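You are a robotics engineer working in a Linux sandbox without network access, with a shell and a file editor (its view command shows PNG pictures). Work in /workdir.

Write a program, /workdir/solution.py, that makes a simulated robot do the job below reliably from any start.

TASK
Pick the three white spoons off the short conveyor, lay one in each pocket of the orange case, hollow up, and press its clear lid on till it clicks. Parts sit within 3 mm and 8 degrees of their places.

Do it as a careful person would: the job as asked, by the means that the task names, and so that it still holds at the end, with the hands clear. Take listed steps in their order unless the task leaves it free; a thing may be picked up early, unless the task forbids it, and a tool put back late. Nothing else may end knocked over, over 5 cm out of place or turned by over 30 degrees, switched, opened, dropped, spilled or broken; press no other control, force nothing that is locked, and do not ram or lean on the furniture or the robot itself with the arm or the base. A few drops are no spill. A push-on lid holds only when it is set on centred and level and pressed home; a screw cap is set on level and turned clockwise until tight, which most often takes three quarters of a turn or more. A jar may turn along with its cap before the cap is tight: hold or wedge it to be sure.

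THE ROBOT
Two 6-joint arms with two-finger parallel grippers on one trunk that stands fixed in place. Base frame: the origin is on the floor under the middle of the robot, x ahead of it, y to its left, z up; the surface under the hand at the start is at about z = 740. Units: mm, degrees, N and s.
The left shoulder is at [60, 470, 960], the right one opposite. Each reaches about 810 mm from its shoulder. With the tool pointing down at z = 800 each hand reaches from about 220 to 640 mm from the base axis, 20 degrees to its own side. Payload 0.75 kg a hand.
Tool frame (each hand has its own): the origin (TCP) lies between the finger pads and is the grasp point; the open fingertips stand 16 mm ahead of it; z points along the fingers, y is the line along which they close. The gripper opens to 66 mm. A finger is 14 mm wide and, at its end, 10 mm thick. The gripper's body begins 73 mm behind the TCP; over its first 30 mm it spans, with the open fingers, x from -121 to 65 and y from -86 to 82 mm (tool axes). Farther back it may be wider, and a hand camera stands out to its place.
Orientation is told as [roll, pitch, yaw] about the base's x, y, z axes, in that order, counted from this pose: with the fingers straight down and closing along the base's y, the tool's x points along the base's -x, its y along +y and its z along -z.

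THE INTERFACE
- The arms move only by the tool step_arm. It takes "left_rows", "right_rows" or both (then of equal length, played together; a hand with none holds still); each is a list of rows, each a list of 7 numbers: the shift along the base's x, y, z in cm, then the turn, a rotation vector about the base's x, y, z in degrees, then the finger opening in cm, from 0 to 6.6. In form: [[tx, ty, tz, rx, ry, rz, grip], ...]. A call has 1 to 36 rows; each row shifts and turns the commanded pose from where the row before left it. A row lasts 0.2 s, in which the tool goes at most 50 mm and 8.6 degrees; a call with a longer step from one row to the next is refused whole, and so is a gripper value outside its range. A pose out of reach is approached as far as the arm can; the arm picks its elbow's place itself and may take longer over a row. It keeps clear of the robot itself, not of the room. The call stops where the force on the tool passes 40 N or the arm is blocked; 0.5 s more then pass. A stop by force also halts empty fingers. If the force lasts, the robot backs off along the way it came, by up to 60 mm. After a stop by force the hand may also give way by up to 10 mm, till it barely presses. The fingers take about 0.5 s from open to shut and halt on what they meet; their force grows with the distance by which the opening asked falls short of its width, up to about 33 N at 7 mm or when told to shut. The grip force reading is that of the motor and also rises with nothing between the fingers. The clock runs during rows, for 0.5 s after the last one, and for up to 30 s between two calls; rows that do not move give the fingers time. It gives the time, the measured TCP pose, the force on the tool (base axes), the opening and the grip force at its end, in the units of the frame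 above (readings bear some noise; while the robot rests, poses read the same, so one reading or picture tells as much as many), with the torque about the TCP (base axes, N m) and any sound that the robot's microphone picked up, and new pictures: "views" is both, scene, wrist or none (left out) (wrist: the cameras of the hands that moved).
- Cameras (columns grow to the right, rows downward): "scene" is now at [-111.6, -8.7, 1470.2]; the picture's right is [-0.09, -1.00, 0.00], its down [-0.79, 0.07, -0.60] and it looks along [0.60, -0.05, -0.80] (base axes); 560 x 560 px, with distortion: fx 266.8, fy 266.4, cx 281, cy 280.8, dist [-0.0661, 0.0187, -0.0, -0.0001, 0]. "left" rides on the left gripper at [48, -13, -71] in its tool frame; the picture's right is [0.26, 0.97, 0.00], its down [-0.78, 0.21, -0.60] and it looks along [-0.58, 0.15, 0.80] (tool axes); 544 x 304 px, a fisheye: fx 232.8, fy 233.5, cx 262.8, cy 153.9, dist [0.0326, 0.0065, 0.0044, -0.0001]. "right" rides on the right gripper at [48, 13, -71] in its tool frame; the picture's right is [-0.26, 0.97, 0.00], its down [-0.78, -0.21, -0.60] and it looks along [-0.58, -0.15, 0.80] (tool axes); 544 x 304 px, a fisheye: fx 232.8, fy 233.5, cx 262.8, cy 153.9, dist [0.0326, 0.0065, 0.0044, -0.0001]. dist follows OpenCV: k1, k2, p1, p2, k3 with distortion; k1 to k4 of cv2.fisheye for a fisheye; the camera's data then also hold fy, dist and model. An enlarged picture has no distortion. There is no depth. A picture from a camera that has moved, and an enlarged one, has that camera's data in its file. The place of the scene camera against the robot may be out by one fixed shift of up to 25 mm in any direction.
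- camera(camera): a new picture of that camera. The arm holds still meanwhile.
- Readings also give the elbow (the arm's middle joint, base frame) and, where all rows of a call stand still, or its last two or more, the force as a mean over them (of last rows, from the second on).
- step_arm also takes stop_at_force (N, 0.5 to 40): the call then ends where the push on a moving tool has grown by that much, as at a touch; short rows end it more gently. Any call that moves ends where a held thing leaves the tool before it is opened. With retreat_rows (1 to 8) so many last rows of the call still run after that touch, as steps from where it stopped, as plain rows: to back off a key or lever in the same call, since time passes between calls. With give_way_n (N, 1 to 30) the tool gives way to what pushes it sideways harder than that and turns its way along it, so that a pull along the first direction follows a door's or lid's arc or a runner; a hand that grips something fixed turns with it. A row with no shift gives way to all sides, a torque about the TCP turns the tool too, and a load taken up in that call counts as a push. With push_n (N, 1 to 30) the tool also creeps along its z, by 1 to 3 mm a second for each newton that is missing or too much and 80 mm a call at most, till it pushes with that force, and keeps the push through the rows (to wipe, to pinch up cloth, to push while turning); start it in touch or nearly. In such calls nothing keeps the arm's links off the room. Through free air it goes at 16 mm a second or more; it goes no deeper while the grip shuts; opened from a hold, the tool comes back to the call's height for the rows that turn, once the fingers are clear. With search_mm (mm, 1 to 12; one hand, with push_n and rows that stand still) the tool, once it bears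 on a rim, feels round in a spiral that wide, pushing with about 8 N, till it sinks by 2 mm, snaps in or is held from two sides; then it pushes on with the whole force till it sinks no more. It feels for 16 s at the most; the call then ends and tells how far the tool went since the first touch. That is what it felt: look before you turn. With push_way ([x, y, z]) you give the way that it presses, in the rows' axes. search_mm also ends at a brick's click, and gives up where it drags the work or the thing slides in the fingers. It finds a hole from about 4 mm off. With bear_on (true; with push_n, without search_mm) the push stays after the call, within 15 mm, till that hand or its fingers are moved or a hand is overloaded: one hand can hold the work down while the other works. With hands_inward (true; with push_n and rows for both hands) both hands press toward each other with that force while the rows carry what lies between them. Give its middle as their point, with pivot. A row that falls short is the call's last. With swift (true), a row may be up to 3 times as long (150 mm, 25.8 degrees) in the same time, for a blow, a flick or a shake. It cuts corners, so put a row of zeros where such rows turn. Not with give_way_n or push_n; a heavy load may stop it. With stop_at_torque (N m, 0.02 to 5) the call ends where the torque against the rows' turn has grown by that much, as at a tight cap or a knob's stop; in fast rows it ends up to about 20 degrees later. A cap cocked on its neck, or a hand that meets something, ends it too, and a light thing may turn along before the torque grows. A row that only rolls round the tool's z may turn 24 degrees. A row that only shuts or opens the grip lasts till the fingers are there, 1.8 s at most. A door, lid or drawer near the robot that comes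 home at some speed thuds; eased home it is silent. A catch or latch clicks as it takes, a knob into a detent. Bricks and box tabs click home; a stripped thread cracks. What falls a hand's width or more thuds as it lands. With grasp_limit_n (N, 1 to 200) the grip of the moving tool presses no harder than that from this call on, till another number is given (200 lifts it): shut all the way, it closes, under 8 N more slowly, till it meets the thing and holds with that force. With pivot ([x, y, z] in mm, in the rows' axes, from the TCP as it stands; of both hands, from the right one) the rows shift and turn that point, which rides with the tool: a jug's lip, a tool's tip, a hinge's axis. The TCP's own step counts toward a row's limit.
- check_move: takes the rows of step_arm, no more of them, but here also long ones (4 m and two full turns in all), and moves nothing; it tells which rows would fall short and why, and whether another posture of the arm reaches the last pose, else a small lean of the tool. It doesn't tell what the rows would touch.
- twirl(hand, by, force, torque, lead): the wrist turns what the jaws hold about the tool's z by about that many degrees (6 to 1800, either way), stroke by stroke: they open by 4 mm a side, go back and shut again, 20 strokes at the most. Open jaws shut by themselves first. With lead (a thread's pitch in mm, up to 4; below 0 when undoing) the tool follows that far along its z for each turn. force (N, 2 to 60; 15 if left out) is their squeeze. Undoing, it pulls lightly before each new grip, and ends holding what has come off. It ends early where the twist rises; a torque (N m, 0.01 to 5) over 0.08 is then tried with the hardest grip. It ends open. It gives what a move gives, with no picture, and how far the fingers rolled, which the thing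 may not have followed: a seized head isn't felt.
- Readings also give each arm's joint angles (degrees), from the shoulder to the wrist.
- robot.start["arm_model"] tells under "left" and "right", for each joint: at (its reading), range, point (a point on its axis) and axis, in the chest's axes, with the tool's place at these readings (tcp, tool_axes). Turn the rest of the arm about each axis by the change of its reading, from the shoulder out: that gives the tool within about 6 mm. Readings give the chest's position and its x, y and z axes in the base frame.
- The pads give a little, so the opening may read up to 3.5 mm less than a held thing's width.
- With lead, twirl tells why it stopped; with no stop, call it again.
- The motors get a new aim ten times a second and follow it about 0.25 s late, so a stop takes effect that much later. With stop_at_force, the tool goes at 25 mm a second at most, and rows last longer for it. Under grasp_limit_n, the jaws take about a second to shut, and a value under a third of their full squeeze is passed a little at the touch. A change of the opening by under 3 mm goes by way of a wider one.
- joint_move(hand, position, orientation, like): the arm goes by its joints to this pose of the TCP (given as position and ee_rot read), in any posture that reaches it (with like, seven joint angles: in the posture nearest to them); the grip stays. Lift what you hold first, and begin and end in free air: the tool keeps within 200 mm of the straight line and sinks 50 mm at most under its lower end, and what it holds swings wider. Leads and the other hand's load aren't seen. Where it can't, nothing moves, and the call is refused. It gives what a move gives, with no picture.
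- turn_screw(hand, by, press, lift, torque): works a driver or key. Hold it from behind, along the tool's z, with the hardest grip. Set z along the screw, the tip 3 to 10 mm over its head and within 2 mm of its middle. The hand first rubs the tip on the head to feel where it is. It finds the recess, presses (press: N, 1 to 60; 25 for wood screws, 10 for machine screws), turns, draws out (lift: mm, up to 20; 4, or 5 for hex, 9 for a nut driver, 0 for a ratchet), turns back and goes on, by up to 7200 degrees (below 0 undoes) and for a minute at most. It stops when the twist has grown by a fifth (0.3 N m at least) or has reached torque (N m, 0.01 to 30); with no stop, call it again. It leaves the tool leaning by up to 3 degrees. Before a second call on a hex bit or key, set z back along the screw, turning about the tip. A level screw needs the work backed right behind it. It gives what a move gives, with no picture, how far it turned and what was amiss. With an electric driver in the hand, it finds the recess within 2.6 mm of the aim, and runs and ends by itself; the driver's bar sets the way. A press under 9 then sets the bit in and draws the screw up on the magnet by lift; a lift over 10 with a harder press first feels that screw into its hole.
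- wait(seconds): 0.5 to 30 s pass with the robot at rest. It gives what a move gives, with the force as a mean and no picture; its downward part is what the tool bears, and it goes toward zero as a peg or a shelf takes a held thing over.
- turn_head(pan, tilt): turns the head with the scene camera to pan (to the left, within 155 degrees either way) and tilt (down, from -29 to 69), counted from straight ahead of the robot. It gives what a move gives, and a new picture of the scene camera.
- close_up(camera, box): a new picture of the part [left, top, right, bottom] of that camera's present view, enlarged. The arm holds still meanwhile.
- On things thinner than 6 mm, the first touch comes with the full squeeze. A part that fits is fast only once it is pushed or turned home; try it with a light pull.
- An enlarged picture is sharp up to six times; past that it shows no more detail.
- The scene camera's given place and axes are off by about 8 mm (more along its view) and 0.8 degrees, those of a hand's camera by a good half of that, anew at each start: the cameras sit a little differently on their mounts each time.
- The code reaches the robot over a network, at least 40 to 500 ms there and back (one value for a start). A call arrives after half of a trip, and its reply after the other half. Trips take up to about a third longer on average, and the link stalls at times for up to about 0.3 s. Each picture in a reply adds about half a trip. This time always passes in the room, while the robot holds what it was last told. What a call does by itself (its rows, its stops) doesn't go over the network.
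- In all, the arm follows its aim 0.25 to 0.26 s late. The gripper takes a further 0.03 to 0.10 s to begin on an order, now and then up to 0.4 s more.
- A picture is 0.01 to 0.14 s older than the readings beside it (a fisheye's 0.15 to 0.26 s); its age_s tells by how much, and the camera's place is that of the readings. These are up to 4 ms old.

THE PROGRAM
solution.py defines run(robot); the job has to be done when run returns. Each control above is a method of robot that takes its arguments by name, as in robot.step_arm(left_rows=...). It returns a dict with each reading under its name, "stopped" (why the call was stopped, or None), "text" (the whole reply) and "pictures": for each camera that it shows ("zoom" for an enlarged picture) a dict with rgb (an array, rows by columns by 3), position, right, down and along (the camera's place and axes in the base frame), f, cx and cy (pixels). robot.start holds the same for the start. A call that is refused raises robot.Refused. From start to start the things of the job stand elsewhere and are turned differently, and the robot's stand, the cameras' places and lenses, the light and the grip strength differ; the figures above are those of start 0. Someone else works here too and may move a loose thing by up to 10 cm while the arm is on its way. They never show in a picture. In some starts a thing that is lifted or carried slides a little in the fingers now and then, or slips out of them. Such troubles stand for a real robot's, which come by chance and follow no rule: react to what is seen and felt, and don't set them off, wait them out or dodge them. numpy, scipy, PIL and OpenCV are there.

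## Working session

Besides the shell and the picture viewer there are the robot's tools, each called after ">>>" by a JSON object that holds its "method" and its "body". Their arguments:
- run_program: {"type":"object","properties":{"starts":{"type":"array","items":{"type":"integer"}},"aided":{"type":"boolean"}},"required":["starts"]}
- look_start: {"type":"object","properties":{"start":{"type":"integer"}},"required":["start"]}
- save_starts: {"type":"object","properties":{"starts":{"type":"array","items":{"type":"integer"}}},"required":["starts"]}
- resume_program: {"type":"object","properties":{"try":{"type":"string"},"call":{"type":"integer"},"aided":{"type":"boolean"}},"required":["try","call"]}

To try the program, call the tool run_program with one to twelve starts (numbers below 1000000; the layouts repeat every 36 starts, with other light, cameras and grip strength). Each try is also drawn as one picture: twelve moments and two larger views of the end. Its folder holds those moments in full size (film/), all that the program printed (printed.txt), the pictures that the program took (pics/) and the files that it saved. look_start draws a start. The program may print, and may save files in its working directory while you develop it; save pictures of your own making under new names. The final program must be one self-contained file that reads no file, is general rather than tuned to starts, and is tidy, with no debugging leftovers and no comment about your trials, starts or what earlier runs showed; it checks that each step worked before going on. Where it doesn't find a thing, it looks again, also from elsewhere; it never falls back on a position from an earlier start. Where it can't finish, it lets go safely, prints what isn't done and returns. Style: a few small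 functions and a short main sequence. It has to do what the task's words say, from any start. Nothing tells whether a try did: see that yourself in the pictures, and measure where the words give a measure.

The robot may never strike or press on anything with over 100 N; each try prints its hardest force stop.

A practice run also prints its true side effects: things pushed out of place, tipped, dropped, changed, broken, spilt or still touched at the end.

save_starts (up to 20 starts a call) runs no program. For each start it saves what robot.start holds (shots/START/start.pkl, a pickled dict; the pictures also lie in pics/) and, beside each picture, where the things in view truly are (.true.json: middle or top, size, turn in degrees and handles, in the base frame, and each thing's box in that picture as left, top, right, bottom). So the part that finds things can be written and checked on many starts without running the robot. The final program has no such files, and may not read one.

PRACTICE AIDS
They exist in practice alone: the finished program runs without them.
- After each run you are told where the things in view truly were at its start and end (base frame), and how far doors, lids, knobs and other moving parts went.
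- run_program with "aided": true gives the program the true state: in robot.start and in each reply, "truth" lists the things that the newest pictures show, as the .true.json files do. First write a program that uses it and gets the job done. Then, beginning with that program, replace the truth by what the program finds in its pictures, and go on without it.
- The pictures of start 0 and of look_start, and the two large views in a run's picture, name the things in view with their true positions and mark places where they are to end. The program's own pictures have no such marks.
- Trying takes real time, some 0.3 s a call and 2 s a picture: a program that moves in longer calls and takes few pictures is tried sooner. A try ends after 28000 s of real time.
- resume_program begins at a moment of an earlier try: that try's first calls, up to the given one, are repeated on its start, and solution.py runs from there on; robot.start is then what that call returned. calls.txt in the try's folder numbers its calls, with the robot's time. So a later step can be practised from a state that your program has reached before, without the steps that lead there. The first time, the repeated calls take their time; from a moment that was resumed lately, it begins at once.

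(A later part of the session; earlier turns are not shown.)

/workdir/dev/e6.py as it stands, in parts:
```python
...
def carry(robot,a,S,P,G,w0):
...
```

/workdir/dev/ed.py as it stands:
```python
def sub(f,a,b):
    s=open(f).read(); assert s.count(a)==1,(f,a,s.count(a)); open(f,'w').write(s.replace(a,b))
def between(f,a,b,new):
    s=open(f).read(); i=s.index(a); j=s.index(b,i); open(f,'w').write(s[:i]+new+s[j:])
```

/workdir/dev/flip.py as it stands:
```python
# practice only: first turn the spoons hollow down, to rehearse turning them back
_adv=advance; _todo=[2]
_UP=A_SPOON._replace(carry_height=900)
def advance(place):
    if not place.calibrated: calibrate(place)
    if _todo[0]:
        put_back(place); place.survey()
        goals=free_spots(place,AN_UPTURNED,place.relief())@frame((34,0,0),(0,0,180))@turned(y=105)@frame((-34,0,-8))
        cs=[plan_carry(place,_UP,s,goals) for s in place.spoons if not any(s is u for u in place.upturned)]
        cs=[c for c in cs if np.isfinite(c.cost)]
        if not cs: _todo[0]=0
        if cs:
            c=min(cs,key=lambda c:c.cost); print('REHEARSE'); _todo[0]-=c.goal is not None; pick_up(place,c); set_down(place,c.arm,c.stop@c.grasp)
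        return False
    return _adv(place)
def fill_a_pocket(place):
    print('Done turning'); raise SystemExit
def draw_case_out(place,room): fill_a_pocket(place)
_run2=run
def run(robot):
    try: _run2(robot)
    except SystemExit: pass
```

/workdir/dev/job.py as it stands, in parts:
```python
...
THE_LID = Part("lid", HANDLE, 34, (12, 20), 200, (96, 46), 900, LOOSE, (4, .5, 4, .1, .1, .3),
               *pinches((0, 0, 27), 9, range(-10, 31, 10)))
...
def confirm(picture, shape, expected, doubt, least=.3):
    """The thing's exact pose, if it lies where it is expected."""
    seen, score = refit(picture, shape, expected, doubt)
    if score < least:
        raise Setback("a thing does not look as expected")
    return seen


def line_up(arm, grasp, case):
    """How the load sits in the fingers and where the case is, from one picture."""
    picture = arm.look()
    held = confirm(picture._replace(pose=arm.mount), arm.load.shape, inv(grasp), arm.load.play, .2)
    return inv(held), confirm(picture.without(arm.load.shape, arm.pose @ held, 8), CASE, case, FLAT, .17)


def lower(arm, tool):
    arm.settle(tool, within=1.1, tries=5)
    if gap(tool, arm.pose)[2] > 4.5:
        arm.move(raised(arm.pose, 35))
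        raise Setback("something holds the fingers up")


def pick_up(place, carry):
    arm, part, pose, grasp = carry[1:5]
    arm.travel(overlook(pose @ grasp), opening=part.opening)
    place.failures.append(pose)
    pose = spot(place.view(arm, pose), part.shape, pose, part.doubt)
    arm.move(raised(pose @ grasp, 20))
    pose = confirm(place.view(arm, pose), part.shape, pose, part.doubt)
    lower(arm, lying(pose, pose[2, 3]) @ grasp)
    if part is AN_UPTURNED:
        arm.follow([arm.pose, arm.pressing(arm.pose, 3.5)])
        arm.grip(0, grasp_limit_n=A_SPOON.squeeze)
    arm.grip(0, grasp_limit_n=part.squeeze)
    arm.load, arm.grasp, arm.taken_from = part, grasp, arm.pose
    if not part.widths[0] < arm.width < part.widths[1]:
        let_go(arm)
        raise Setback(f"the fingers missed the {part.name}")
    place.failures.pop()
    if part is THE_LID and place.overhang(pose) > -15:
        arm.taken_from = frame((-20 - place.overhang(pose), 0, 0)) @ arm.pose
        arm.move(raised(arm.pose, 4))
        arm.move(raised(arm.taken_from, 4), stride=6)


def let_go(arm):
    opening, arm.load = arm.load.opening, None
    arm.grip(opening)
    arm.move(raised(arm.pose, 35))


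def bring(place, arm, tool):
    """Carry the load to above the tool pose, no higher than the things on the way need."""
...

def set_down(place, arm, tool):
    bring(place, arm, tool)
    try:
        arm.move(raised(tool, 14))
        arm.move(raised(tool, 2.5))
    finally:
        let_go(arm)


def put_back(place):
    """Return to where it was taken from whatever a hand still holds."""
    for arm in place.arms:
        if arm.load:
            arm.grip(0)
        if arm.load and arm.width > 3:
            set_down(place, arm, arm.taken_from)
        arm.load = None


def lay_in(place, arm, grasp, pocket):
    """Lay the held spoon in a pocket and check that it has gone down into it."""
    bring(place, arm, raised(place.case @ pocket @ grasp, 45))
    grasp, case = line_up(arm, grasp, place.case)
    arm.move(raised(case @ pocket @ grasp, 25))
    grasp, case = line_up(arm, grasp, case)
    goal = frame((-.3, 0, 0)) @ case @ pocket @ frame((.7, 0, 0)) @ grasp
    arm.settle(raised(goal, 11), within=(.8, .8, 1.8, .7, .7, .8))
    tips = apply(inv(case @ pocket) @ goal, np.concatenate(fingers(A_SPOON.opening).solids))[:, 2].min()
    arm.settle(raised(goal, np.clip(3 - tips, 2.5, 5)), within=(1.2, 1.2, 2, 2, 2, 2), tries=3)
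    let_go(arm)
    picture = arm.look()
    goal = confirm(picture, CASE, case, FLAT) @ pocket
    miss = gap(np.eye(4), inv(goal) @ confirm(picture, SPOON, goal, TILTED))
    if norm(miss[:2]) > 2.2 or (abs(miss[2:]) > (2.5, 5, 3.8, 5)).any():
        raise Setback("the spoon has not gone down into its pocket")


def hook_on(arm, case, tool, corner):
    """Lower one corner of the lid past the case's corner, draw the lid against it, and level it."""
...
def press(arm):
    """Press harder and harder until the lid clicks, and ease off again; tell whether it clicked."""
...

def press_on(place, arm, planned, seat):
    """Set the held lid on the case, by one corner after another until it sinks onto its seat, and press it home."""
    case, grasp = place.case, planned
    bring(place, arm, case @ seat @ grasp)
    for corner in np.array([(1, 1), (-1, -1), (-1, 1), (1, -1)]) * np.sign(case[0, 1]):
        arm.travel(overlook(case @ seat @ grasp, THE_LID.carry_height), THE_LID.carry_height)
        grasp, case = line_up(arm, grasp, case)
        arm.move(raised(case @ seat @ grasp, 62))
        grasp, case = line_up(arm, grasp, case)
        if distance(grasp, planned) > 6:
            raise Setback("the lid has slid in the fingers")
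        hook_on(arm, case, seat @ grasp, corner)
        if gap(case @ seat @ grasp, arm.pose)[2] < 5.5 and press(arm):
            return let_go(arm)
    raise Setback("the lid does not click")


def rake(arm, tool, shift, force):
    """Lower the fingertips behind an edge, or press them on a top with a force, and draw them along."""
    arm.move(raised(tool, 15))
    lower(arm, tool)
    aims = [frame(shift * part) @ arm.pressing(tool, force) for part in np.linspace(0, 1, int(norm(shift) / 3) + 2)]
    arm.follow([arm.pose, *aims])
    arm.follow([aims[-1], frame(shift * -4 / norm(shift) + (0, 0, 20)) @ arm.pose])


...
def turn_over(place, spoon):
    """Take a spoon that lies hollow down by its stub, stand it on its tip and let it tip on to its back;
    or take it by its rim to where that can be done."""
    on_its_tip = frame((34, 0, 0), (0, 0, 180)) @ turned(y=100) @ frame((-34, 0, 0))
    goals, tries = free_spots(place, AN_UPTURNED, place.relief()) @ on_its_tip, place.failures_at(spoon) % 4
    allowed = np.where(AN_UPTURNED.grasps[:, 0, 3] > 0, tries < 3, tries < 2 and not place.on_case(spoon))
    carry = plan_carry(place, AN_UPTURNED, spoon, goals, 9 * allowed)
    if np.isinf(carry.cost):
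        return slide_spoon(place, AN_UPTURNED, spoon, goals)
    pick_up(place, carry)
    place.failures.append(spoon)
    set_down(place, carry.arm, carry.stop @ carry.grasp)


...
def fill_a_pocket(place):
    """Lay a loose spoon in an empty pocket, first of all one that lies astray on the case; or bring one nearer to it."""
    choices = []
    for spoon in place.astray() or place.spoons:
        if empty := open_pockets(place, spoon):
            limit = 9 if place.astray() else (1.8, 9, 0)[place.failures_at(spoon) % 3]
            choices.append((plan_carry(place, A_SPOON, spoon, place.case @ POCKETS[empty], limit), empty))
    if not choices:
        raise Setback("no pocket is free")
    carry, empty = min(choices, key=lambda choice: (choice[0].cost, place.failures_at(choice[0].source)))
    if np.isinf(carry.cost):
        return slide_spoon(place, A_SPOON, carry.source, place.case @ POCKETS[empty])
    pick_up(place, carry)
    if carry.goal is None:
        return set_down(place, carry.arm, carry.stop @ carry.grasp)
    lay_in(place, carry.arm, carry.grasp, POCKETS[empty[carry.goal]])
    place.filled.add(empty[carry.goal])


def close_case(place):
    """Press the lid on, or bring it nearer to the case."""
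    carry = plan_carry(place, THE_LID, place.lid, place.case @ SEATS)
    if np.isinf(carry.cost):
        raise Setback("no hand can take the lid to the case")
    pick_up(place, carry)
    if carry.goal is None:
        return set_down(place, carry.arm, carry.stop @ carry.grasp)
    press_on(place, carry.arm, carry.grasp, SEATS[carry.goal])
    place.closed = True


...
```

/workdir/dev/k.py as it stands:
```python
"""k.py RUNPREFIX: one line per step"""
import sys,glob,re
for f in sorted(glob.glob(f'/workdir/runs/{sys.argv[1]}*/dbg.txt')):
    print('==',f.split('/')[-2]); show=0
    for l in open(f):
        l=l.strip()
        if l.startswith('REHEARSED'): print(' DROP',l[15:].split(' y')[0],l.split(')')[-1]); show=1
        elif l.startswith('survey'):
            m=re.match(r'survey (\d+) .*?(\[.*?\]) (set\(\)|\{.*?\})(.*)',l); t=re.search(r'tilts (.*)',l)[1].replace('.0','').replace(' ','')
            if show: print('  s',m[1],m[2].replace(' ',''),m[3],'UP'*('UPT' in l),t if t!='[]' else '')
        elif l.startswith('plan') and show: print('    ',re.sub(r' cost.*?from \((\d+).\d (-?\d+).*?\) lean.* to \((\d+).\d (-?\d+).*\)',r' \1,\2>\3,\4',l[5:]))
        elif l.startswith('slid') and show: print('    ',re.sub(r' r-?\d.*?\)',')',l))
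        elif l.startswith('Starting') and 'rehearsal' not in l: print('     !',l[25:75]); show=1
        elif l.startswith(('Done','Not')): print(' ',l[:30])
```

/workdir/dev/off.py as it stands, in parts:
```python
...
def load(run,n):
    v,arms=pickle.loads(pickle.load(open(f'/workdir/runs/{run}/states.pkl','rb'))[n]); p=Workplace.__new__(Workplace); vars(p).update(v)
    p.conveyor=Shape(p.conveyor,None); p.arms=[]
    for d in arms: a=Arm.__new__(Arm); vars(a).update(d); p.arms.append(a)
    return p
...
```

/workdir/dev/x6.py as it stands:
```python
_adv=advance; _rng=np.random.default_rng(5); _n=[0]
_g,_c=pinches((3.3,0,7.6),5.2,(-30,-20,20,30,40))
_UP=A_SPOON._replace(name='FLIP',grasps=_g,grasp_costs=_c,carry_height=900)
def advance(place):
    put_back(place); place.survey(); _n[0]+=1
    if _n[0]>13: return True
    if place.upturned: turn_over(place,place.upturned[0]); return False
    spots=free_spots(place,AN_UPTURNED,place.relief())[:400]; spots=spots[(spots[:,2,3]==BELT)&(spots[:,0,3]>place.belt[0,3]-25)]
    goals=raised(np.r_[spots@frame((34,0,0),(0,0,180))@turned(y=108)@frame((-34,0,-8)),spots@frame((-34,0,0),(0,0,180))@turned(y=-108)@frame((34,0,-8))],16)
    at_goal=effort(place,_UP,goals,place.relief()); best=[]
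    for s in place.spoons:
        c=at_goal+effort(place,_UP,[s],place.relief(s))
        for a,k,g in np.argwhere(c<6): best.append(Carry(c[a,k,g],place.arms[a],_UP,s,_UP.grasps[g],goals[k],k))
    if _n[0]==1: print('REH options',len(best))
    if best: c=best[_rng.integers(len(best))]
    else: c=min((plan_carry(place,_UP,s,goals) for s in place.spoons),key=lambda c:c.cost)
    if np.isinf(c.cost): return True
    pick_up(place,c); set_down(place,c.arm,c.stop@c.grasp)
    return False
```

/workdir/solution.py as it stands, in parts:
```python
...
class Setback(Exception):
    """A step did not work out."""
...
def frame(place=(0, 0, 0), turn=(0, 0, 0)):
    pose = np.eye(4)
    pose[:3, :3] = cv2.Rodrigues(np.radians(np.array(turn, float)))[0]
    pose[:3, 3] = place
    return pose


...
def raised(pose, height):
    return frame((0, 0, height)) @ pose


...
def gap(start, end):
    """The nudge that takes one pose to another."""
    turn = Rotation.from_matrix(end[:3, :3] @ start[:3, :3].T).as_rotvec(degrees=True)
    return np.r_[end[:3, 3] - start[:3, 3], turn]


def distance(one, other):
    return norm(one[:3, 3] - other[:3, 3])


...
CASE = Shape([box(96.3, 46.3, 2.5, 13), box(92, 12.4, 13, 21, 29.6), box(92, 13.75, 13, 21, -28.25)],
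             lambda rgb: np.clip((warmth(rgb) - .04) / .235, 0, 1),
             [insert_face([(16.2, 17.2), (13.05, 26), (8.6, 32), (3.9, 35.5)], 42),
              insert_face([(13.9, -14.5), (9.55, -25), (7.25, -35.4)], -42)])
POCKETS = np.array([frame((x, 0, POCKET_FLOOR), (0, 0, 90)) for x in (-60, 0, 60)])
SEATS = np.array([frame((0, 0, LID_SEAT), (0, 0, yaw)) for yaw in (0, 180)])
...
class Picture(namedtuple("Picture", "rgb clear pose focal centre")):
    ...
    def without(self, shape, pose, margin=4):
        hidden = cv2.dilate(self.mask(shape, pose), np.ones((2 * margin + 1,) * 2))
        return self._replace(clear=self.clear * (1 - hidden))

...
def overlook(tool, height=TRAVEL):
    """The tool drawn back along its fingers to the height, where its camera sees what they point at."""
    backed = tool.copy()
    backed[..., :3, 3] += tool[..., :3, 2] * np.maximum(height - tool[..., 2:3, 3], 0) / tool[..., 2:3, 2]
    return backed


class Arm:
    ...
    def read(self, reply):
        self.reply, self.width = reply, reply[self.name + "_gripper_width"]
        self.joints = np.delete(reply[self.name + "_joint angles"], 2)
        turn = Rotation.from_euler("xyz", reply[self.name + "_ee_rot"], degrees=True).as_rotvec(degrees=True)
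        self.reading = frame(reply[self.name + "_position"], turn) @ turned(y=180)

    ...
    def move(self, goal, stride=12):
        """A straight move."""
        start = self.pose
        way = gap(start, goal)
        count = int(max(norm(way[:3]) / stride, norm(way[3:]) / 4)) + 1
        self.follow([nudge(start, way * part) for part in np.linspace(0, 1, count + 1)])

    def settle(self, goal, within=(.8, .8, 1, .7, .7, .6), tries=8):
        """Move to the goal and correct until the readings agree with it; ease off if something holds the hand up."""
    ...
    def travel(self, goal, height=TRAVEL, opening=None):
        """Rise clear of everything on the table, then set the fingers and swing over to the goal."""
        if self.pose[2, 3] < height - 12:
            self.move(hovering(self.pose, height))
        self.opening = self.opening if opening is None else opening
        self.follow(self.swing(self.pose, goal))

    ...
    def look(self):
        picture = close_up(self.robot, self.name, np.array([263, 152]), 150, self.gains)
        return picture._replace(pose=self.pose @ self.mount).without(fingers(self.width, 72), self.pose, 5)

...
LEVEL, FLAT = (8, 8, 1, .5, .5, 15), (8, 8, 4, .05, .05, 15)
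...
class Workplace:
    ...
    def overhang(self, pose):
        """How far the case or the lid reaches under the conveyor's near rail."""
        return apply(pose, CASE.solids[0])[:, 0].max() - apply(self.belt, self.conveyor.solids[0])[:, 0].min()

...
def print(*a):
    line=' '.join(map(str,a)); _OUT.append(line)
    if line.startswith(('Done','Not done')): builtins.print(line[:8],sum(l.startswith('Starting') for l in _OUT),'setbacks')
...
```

```bash
cd /workdir/dev; python3 - <<'E'
from ed import *
between('job.py','def line_up','def lower','''def line_up(arm, case):
    """Note how the load sits in the fingers and tell where the case is, from one picture."""
    picture = arm.look()
    held = confirm(picture._replace(pose=arm.mount), arm.load.shape, inv(arm.grasp), arm.load.play, .2)
    arm.grasp = inv(held)
    return confirm(picture.without(arm.load.shape, arm.pose @ held, 8), CASE, case, FLAT, .17)


''')
sub('job.py','arm.load, arm.grasp, arm.taken_from = part, grasp, arm.pose','arm.load, arm.grasp, arm.taken_from = part, grasp, arm.pose @ inv(grasp)')
sub('job.py','''        arm.taken_from = frame((-20 - place.overhang(pose), 0, 0)) @ arm.pose
        arm.move(raised(arm.pose, 4))
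        arm.move(raised(arm.taken_from, 4), stride=6)''','''        arm.taken_from = frame((-20 - place.overhang(pose), 0, 0)) @ arm.taken_from
        arm.move(raised(arm.pose, 4))
        arm.move(raised(arm.taken_from @ grasp, 4), stride=6)''')
between('job.py','def set_down','def put_back','''def set_down(place, arm, pose):
    bring(place, arm, tool := pose @ arm.grasp)
    try:
        arm.move(raised(tool, 16))
        arm.move(raised(tool, 2.5), stride=4)
    finally:
        let_go(arm)


''')
between('job.py','def lay_in','    arm.settle(raised(goal, 11)','''def lay_in(place, arm, pocket):
    """Lay the held spoon in a pocket and check that it has gone down into it."""
    bring(place, arm, raised(place.case @ pocket @ arm.grasp, 45))
    case = line_up(arm, place.case)
    arm.move(raised(case @ pocket @ arm.grasp, 25))
    case = line_up(arm, case)
    goal = frame((-.3, 0, 0)) @ case @ pocket @ frame((.7, 0, 0)) @ arm.grasp
''')
between('job.py','def press_on','def rake','''def press_on(place, arm, seat):
    """Set the held lid on the case, by one corner after another until it sinks onto its seat, and press it home."""
    case, planned = place.case, arm.grasp
    bring(place, arm, case @ seat @ planned)
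    for corner in np.array([(1, 1), (-1, -1), (-1, 1), (1, -1)]) * np.sign(case[0, 1]):
        arm.travel(overlook(case @ seat @ arm.grasp, THE_LID.carry_height), THE_LID.carry_height)
        case = line_up(arm, case)
        arm.move(raised(case @ seat @ arm.grasp, 62))
        case = line_up(arm, case)
        if distance(arm.grasp, planned) > 6:
            raise Setback("the lid has slid in the fingers")
        hook_on(arm, case, seat @ arm.grasp, corner)
        if gap(case @ seat @ arm.grasp, arm.pose)[2] < 5.5 and press(arm):
            return let_go(arm)
    raise Setback("the lid does not click")


''')
s=open('job.py').read()
s=s.replace('set_down(place, carry.arm, carry.stop @ carry.grasp)','set_down(place, carry.arm, carry.stop)').replace('lay_in(place, carry.arm, carry.grasp, POCKETS','lay_in(place, carry.arm, POCKETS').replace('press_on(place, carry.arm, carry.grasp, SEATS','press_on(place, carry.arm, SEATS')
open('job.py','w').write(s)
for f in('x6.py','x5.py','flip.py'):
    s=open(f).read(); open(f,'w').write(s.replace('c.stop@c.grasp','c.stop'))
E
cd ..; bash dev/build.sh final; python3 - <<'E'
import ast,re,collections
src=open('/workdir/solution.py').read(); t=ast.parse(src)
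names=collections.Counter(re.findall(r'[A-Za-z_]\w*',src))
defs=set()
for n in ast.walk(t):
    if isinstance(n,(ast.FunctionDef,ast.ClassDef)): defs.add(n.name)
    if isinstance(n,ast.Name) and isinstance(n.ctx,ast.Store): defs.add(n.id)
    if isinstance(n,ast.Attribute) and isinstance(n.ctx,ast.Store): defs.add(n.attr)
    if isinstance(n,ast.alias): defs.add(n.asname or n.name)
    if isinstance(n,ast.arg): defs.add(n.arg)
print([d for d in defs if names[d]<2]); print([(i+1,len(l)) for i,l in enumerate(src.splitlines()) if len(l)>120])
E
bash dev/build.sh
```

```text
1084 solution.py
['run']
[(131, 121), (460, 145), (461, 121), (473, 126), (491, 136), (569, 121), (691, 122), (712, 123), (739, 127), (772, 130), (793, 121), (794, 125), (798, 122), (977, 123), (1011, 121)]
1163 solution.py
```

>>> {"method": "run_program", "body": {"starts": [98,104,88,81,72,50,65,79,61,86], "aided": true}}

```text
start 98: the program ran to its end; ended at 1387 s after 485 calls; force stops 1, the hardest at 40 N; side effects: none; picture: runs/056_start98/film.png
truly, at the start (base frame, mm): spoon case middle [336.0, 208.0, 750.0], turned 103.0 degrees; long spoon middle [489.0, 184.0, 814.0], turned 74.0 degrees; long spoon middle [487.0, -54.0, 814.0], turned 147.0 degrees; long spoon middle [483.0, -122.0, 814.0], turned 178.0 degrees; case lid middle [348.0, -37.0, 757.0], turned 74.0 degrees; long scorched spoon middle [500.0, -200.0, 814.0], turned -160.0 degrees; long scorched spoon middle [505.0, 95.0, 814.0], turned 38.0 degrees
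truly, at the end (base frame, mm): spoon case middle [338.0, 197.0, 750.0], turned 100.0 degrees; long spoon middle [327.0, 256.0, 758.0], turned -172.0 degrees; long spoon middle [337.0, 200.0, 759.0], turned -172.0 degrees; long spoon middle [347.0, 156.0, 758.0], turned -74.0 degrees; case lid middle [348.0, -37.0, 757.0], turned 74.0 degrees; door lever middle [672.0, 661.0, 1021.0], turned to -0.0 degrees (shut 0.0, open 40.0); long scorched spoon middle [500.0, -200.0, 814.0], turned -160.0 degrees
truly, parts that move: door lever turns from 0 (shut) to 40 (open) degrees: -0 at the start, -0 to -0 on the way, -0 at the end
Not done 14 setbacks

start 104: the program ran to its end; ended at 648 s after 230 calls; force stops 0; side effects: none; picture: runs/056_start104/film.png
truly, at the start (base frame, mm): spoon case middle [352.0, 167.0, 750.0], turned -73.0 degrees; long spoon middle [501.0, 242.0, 814.0], turned 106.0 degrees; long spoon middle [502.0, 69.0, 814.0], turned 163.0 degrees; long spoon middle [496.0, -15.0, 814.0], turned -81.0 degrees; case lid middle [328.0, -142.0, 757.0], turned -102.0 degrees; long scorched spoon middle [500.0, -150.0, 814.0], turned -160.0 degrees; long scorched spoon middle [505.0, 145.0, 814.0], turned 38.0 degrees
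truly, at the end (base frame, mm): spoon case middle [334.0, 108.0, 750.0], turned -73.0 degrees; long spoon middle [317.0, 163.0, 758.0], turned 16.0 degrees; long spoon middle [333.0, 109.0, 758.0], turned 17.0 degrees; long spoon middle [351.0, 54.0, 758.0], turned 20.0 degrees; case lid middle [334.0, 108.0, 771.0], turned -73.0 degrees; door lever middle [672.0, 712.0, 1021.0], turned to -0.0 degrees (shut 0.0, open 40.0); long scorched spoon middle [500.0, -150.0, 814.0], turned -160.0 degrees; long scorched spoon middle [505.0, 145.0, 814.0], turned 38.0 degrees
truly, parts that move: door lever turns from 0 (shut) to 40 (open) degrees: -0 at the start, -0 to -0 on the way, -0 at the end
Done: th 3 setbacks

start 88: the program ran to its end; ended at 564 s after 201 calls; force stops 0; side effects: none; picture: runs/056_start88/film.png
truly, at the start (base frame, mm): spoon case middle [352.0, 81.0, 750.0], turned -91.0 degrees; long spoon middle [503.0, 139.0, 814.0], turned -26.0 degrees; long spoon middle [512.0, -65.0, 814.0], turned -53.0 degrees; long spoon middle [522.0, -170.0, 814.0], turned 38.0 degrees; case lid middle [357.0, -156.0, 757.0], turned -112.0 degrees; long scorched spoon middle [500.0, -250.0, 814.0], turned -160.0 degrees; long scorched spoon middle [505.0, 45.0, 814.0], turned 38.0 degrees
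truly, at the end (base frame, mm): spoon case middle [346.0, 85.0, 750.0], turned -91.0 degrees; long spoon middle [348.0, 145.0, 758.0], turned -1.0 degrees; long spoon middle [348.0, 84.0, 758.0], turned 0.0 degrees; long spoon middle [346.0, 25.0, 758.0], turned -1.0 degrees; case lid middle [346.0, 85.0, 771.0], turned 89.0 degrees; long scorched spoon middle [500.0, -250.0, 814.0], turned -160.0 degrees; door lever middle [672.0, 611.0, 1021.0], turned to -0.0 degrees (shut 0.0, open 40.0)
truly, parts that move: door lever turns from 0 (shut) to 40 (open) degrees: -0 at the start, -0 to -0 on the way, -0 at the end
Done: th 2 setbacks

start 81: the program ran to its end; ended at 406 s after 165 calls; force stops 0; side effects: none; picture: runs/056_start81/film.png
truly, at the start (base frame, mm): spoon case middle [352.0, 345.0, 750.0], turned -104.0 degrees; long spoon middle [469.0, 338.0, 814.0], turned -130.0 degrees; long spoon middle [502.0, 96.0, 814.0], turned 163.0 degrees; long spoon middle [484.0, -12.0, 814.0], turned 92.0 degrees; case lid middle [313.0, 2.0, 757.0], turned -90.0 degrees; long scorched spoon middle [505.0, 195.0, 814.0], turned 38.0 degrees
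truly, at the end (base frame, mm): spoon case middle [336.0, 355.0, 750.0], turned -98.0 degrees; long spoon middle [345.0, 414.0, 758.0], turned -9.0 degrees; long spoon middle [336.0, 355.0, 758.0], turned -8.0 degrees; long spoon middle [327.0, 296.0, 758.0], turned -8.0 degrees; case lid middle [336.0, 355.0, 771.0], turned -98.0 degrees; long scorched spoon middle [505.0, 195.0, 814.0], turned 38.0 degrees; door lever middle [672.0, 761.0, 1021.0], turned to -0.0 degrees (shut 0.0, open 40.0)
truly, parts that move: door lever turns from 0 (shut) to 40 (open) degrees: -0 at the start, -0 to -0 on the way, -0 at the end
Done: th 1 setbacks

start 72: the program ran to its end; ended at 632 s after 223 calls; force stops 0; side effects: none; picture: runs/056_start72/film.png
truly, at the start (base frame, mm): spoon case middle [417.0, 81.0, 750.0], turned 116.0 degrees; long spoon middle [556.0, 189.0, 814.0], turned -52.0 degrees; long spoon middle [550.0, -5.0, 814.0], turned 162.0 degrees; long spoon middle [525.0, -105.0, 814.0], turned -65.0 degrees; case lid middle [398.0, -163.0, 757.0], turned -105.0 degrees; long scorched spoon middle [550.0, -200.0, 814.0], turned -160.0 degrees; long scorched spoon middle [555.0, 95.0, 814.0], turned 38.0 degrees
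truly, at the end (base frame, mm): spoon case middle [383.0, -19.0, 750.0], turned 102.0 degrees; long spoon middle [370.0, 39.0, 758.0], turned -168.0 degrees; long spoon middle [382.0, -19.0, 758.0], turned -168.0 degrees; long spoon middle [395.0, -79.0, 758.0], turned -168.0 degrees; case lid middle [383.0, -19.0, 771.0], turned -78.0 degrees; long scorched spoon middle [550.0, -200.0, 814.0], turned -160.0 degrees; door lever middle [722.0, 661.0, 1021.0], turned to -0.0 degrees (shut 0.0, open 40.0)
truly, parts that move: door lever turns from 0 (shut) to 40 (open) degrees: -0 at the start, -0 to -0 on the way, -0 at the end
Done: th 1 setbacks

start 50: the program ran to its end; ended at 658 s after 264 calls; force stops 0; side effects: none; picture: runs/056_start50/film.png
truly, at the start (base frame, mm): spoon case middle [360.0, 139.0, 750.0], turned -69.0 degrees; long spoon middle [514.0, 183.0, 814.0], turned 45.0 degrees; long spoon middle [537.0, -12.0, 814.0], turned -112.0 degrees; long spoon middle [493.0, -126.0, 814.0], turned -178.0 degrees; case lid middle [345.0, -172.0, 757.0], turned -118.0 degrees; long scorched spoon middle [500.0, -200.0, 814.0], turned -160.0 degrees; long scorched spoon middle [505.0, 95.0, 814.0], turned 38.0 degrees
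truly, at the end (base frame, mm): spoon case middle [337.0, 135.0, 750.0], turned -77.0 degrees; long spoon middle [325.0, 193.0, 758.0], turned 13.0 degrees; long spoon middle [351.0, 76.0, 758.0], turned 13.0 degrees; long spoon middle [337.0, 135.0, 758.0], turned 13.0 degrees; case lid middle [337.0, 135.0, 771.0], turned -77.0 degrees; door lever middle [672.0, 661.0, 1021.0], turned to -0.0 degrees (shut 0.0, open 40.0); long scorched spoon middle [500.0, -200.0, 814.0], turned -160.0 degrees
truly, parts that move: door lever turns from 0 (shut) to 40 (open) degrees: -0 at the start, -0 to -0 on the way, -0 at the end
Done: th 2 setbacks

start 65: the program ran to its end; ended at 448 s after 174 calls; force stops 0; side effects: none; picture: runs/056_start65/film.png
truly, at the start (base frame, mm): spoon case middle [332.0, 282.0, 750.0], turned -109.0 degrees; long spoon middle [486.0, 332.0, 814.0], turned -95.0 degrees; long spoon middle [486.0, 85.0, 814.0], turned 44.0 degrees; long spoon middle [466.0, -14.0, 814.0], turned -91.0 degrees; case lid middle [354.0, 49.0, 757.0], turned -70.0 degrees; long scorched spoon middle [505.0, 195.0, 814.0], turned 38.0 degrees
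truly, at the end (base frame, mm): spoon case middle [329.0, 289.0, 750.0], turned -109.0 degrees; long spoon middle [349.0, 345.0, 758.0], turned -19.0 degrees; long spoon middle [329.0, 289.0, 758.0], turned -19.0 degrees; long spoon middle [311.0, 231.0, 758.0], turned -19.0 degrees; case lid middle [329.0, 289.0, 771.0], turned -109.0 degrees; long scorched spoon middle [504.0, 196.0, 814.0], turned 33.0 degrees; door lever middle [672.0, 761.0, 1021.0], turned to -0.0 degrees (shut 0.0, open 40.0)
truly, parts that move: door lever turns from 0 (shut) to 40 (open) degrees: -0 at the start, -0 to -0 on the way, -0 at the end
Done: th 1 setbacks

start 79: the program ran to its end; ended at 549 s after 238 calls; force stops 0; side effects: none; picture: runs/056_start79/film.png
truly, at the start (base frame, mm): spoon case middle [385.0, -81.0, 750.0], turned 100.0 degrees; long spoon middle [500.0, 72.0, 814.0], turned -169.0 degrees; long spoon middle [505.0, -105.0, 814.0], turned -47.0 degrees; long spoon middle [500.0, -201.0, 814.0], turned -70.0 degrees; case lid middle [343.0, -326.0, 757.0], turned 75.0 degrees; long scorched spoon middle [505.0, -5.0, 814.0], turned 38.0 degrees; long scorched spoon middle [500.0, -300.0, 814.0], turned -160.0 degrees
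truly, at the end (base frame, mm): spoon case middle [352.0, -80.0, 750.0], turned 89.0 degrees; long spoon middle [352.0, -21.0, 758.0], turned 179.0 degrees; long spoon middle [352.0, -81.0, 758.0], turned 179.0 degrees; long spoon middle [348.0, -142.0, 758.0], turned -174.0 degrees; case lid middle [352.0, -80.0, 771.0], turned 89.0 degrees; long scorched spoon middle [500.0, -300.0, 814.0], turned -160.0 degrees; door lever middle [672.0, 562.0, 1021.0], turned to -0.0 degrees (shut 0.0, open 40.0)
truly, parts that move: door lever turns from 0 (shut) to 40 (open) degrees: -0 at the start, -0 to -0 on the way, -0 at the end
Done: th 3 setbacks

start 61: the program ran to its end; ended at 437 s after 196 calls; force stops 0; side effects: none; picture: runs/056_start61/film.png
truly, at the start (base frame, mm): spoon case middle [344.0, 144.0, 750.0], turned 87.0 degrees; long spoon middle [473.0, 246.0, 814.0], turned -164.0 degrees; long spoon middle [489.0, -29.0, 814.0], turned -111.0 degrees; long spoon middle [502.0, -126.0, 814.0], turned -155.0 degrees; case lid middle [329.0, -132.0, 757.0], turned -80.0 degrees; long scorched spoon middle [505.0, 95.0, 814.0], turned 38.0 degrees; long scorched spoon middle [500.0, -200.0, 814.0], turned -160.0 degrees
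truly, at the end (base frame, mm): spoon case middle [340.0, 150.0, 750.0], turned 87.0 degrees; long spoon middle [342.0, 209.0, 758.0], turned 177.0 degrees; long spoon middle [337.0, 88.0, 758.0], turned 179.0 degrees; long spoon middle [340.0, 150.0, 758.0], turned 177.0 degrees; case lid middle [340.0, 150.0, 771.0], turned -93.0 degrees; door lever middle [672.0, 661.0, 1021.0], turned to -0.0 degrees (shut 0.0, open 40.0); long scorched spoon middle [500.0, -200.0, 814.0], turned -160.0 degrees
truly, parts that move: door lever turns from 0 (shut) to 40 (open) degrees: -0 at the start, -0 to -0 on the way, -0 at the end
Done: th 1 setbacks

start 86: the program ran to its end; ended at 618 s after 237 calls; force stops 0; side effects: none; picture: runs/056_start86/film.png
truly, at the start (base frame, mm): spoon case middle [360.0, 139.0, 750.0], turned -69.0 degrees; long spoon middle [514.0, 183.0, 814.0], turned 45.0 degrees; long spoon middle [537.0, -12.0, 814.0], turned -112.0 degrees; long spoon middle [493.0, -126.0, 814.0], turned -178.0 degrees; case lid middle [345.0, -172.0, 757.0], turned -118.0 degrees; long scorched spoon middle [500.0, -200.0, 814.0], turned -160.0 degrees; long scorched spoon middle [505.0, 95.0, 814.0], turned 38.0 degrees
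truly, at the end (base frame, mm): spoon case middle [323.0, 191.0, 750.0], turned -77.0 degrees; long spoon middle [310.0, 250.0, 758.0], turned 13.0 degrees; long spoon middle [338.0, 132.0, 758.0], turned 13.0 degrees; long spoon middle [324.0, 192.0, 758.0], turned 14.0 degrees; case lid middle [323.0, 191.0, 771.0], turned -77.0 degrees; door lever middle [672.0, 661.0, 1021.0], turned to -0.0 degrees (shut 0.0, open 40.0); long scorched spoon middle [500.0, -200.0, 814.0], turned -160.0 degrees
truly, parts that move: door lever turns from 0 (shut) to 40 (open) degrees: -0 at the start, -0 to -0 on the way, -0 at the end
Done: th 1 setbacks
```

```bash
cd /workdir; python3 dev/j.py 056 | cut -c1-200 | grep -v "^      " ; for s in 104 88 81 72 50 65 79 61 86; do python3 dev/j.py 056_start$s | tail -n +2 | grep -v "# " | cut -c1-130; done; python3 dev/k.py 056_start98
```

```text
056_start104 Done: th  [+2.4 -0.2 z758 y-1 t0] [-1.2 -0.7 z758 y0 t0] [-3.4 +0.5 z758 y3 t0] lid z771 case moved 62 0
056_start50 Done: th  [+0.8 +1.4 z758 y0 t0] [+0.6 +0.4 z758 y0 t0] [+0.0 +0.0 z758 y0 t0] lid z771 case moved 23 -8
056_start61 Done: th  [-1.0 +1.1 z758 y0 t0] [-2.1 -0.2 z758 y2 t0] [+0.0 +0.0 z758 y0 t0] lid z771 case moved 7 0
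056_start65 Done: th  [+0.5 +0.7 z758 y0 t0] [+0.0 +0.0 z758 y0 t0] [+0.7 +1.9 z758 y0 t0] lid z771 case moved 8 0
056_start72 Done: th  [-0.6 +0.7 z758 y0 t0] [+0.2 +1.0 z758 y0 t0] [-1.2 +0.7 z758 y0 t0] lid z771 case moved 106 -14
056_start79 Done: th  [-1.0 +1.0 z758 y0 t0] [-1.0 -0.0 z758 y0 t0] [-2.1 +2.9 z758 y7 t3] lid z771 case moved 33 -11
056_start81 Done: th  [+0.3 +0.7 z758 y-1 t0] [+0.0 +0.0 z758 y0 t0] [-0.3 -0.7 z758 y0 t0] lid z771 case moved 19 6
056_start86 Done: th  [-0.4 +0.6 z758 y0 t0] [+0.9 +1.3 z758 y0 t0] [-0.7 +1.2 z758 y1 t0] lid z771 case moved 64 -8
056_start88 Done: th  [-0.0 +1.0 z758 y0 t0] [+1.0 +2.0 z758 y1 t0] [-0.0 +1.0 z758 y0 t0] lid z771 case moved 7 0
056_start98 Not done  [+0.0 +0.6 z758 y-2 t0] [+3.1 +0.5 z759 y-2 t7] [+18.1 -1.7 z758 y96 t3] lid z757 case moved 11 -3
      something holds the fingers up | settle 49 3 [ 0.9 -1.1  5.7 -0.4 -0.4  0.1] [-1.8, 0.6, 2.7]
      the lid has slid in the fingers | 171 spoon case (334.4 104.9 736.9 y-73.5 r0.3 p0.1) d [-0.5  1.1  1.5  0.1] 0.54 true [339
      the spoon has not gone down into its pocket | 122 long spoon (356.9 81.3 752.9 y-2.4 r0.9 p-0.2) d [ 2.1 -0.8  1.2 -1.2] 0.9
      a thing is no longer where it was | 105 FAILED spot long spoon expected (470.1 -15.6 809.9 y77.5 r0.0 p0.0) last (445.2 4.9 
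      something holds the fingers up | settle 49 3 [ 1.2 -0.7  5.2 -0.2 -0.4  0.1] [1.9, -4.3, 0.4]
      the spoon has not gone down into its pocket | 115 long spoon (346.0 132.0 753.4 y14.7 r-0.0 p0.9) d [1.2 3.2 0.  1.6] 0.81 t
      the spoon has not gone down into its pocket | 140 long spoon (346.9 128.7 753.4 y13.3 r-1.1 p0.4) d [ 2.4 -0.6 -0.1  0.3] 0.
      a thing is no longer where it was | 70 FAILED spot long spoon expected (484.0 87.7 810.0 y44.6 r0.0 p0.0) last (351.3 337.6 
      the spoon has not gone down into its pocket | 147 long spoon (364.8 -84.4 753.4 y179.5 r2.0 p-0.5) d [-2.3 -0.8  0.8 -0. ] 0
      the spoon has not gone down into its pocket | 175 long spoon (368.3 -83.5 755.6 y-179.8 r2.1 p-7.8) d [ 1.1 -0.   2.6  0.3] 
      the lid has slid in the fingers | 151 spoon case (348.3 141.0 738.0 y88.0 r-0.2 p0.0) d [ 0.9  0.5  1.1 -0.2] 0.81 true [344
== 056_start98
     ! stopped in row 21 (right hand): the held thing lef
  s 107 [(529,-60,810,-84)] {1, 2} UP [((537,-70,814),180)]
     107 upturned spoon left 529,-60>501,204 337
  s 128 [(529,-60,810,-84)] {1, 2} UP [((537,-70,814),180)]
     128 upturned spoon left 529,-60>501,204 337
     ! something holds the fingers up
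  s 142 [(529,-60,810,-84)] {1, 2} UP [((537,-70,814),180)]
     slid 149 right (529.1 -111.7 830.3 y90.0) [ 0. 33.  0.] 0.0
  s 154 [(524,-51,810,-87)] {1, 2} UP [((532,-61,814),180)]
     slid 163 right (527.8 -106.6 830.2 y89.1) [ 0. 33.  0.] 0.0
  s 168 [(524,-44,810,-86)] {1, 2} UP [((533,-54,814),180)]
     168 upturned spoon left 524,-43>501,204 424
     ! the fingers missed the upturned spoon
  s 184 [(524,-44,810,-86)] {1, 2} UP [((533,-54,814),180)]
     slid 193 right (514.6 -95.8 830.3 y74.3) [ 8.5 31.9  0. ] 0.0
  s 198 [(527,-37,810,-86)] {1, 2} UP [((536,-46,814),180)]
     slid 206 right (517.4 -88.6 830.3 y74.4) [ 8.5 31.9  0. ] 0.0
  s 211 [(531,-25,810,-87)] {1, 2} UP [((539,-34,814),180)]
     211 upturned spoon left 530,-25>501,204 34
  s 233 [(530,-25,810,-87)] {1, 2} UP [((539,-34,814),180)]
     233 upturned spoon left 530,-24>501,204 384
  s 255 [(530,-25,810,-87)] {1, 2} UP [((539,-34,814),180)]
     slid 266 right (554.1 -18.6 830.2 y15.0) [-46.4 -12.4   0. ] 0.0
  s 272 [(503,-32,810,-74)] {1, 2} UP [((512,-42,814),180)]
     272 upturned spoon left 503,-32>501,204 235
     ! the fingers missed the upturned spoon
  s 291 [(517,-48,810,-78)] {1, 2} UP [((525,-57,814),180)]
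     slid 298 right (506.8 -96.5 829.6 y73.7) [ 8.5 31.9  0. ] 0.0
  s 303 [(518,-30,810,-81)] {1, 2} UP [((526,-39,814),180)]
     303 upturned spoon left 518,-29>501,204 126
  s 323 [(464,187,810,14)] {1, 2}  
     323 spoon left 464,186>342,153 0
     ! stopped in row 27 (left hand): the held thing left
  s 339 [(329,175,757,-77)] {1, 2}  [((335,210,759),10),((337,171,761),10)]
     339 spoon left 328,175>342,153 0
     ! stopped in row 9 (left hand): the held thing left 
  s 357 [(335,171,757,-50)] {1, 2}  [((332,210,760),27),((344,167,759),17)]
     357 spoon left 335,170>336,151 0
     ! something holds the fingers up
  s 370 [(335,171,757,-50)] {1, 2}  [((332,210,760),27),((344,166,759),17)]
     370 spoon left 335,170>336,151 0
     ! something holds the fingers up
  s 383 [(336,170,757,-50)] {1, 2}  [((333,210,760),27),((345,166,759),17)]
     383 spoon left 336,169>337,150 0
     ! something holds the fingers up
  s 396 [(339,168,757,-51)] {1, 2}  [((336,208,760),27),((348,164,759),17)]
     396 spoon left 338,168>339,149 0
     ! something holds the fingers up
  s 409 [(339,168,757,-50)] {1, 2}  [((336,208,760),27),((348,164,759),17)]
     409 spoon left 338,168>339,149 0
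     ! something holds the fingers up
  s 422 [(338,169,757,-50)] {1, 2}  [((335,209,760),27),((347,165,759),16)]
     422 spoon left 338,168>338,150 0
     ! something holds the fingers up
  s 435 [] {1, 2}  [((336,208,760),27),((348,164,759),16)]
     ! stopped in row 2 (left hand): the force on the too
  s 457 [(326,219,757,162)] {2}  [((336,216,760),2),((344,160,758),2)]
     457 spoon left 326,219>329,206 1
     ! the spoon has not gone down into its pocket
  Not done: 1 of 3 spoons are in
```

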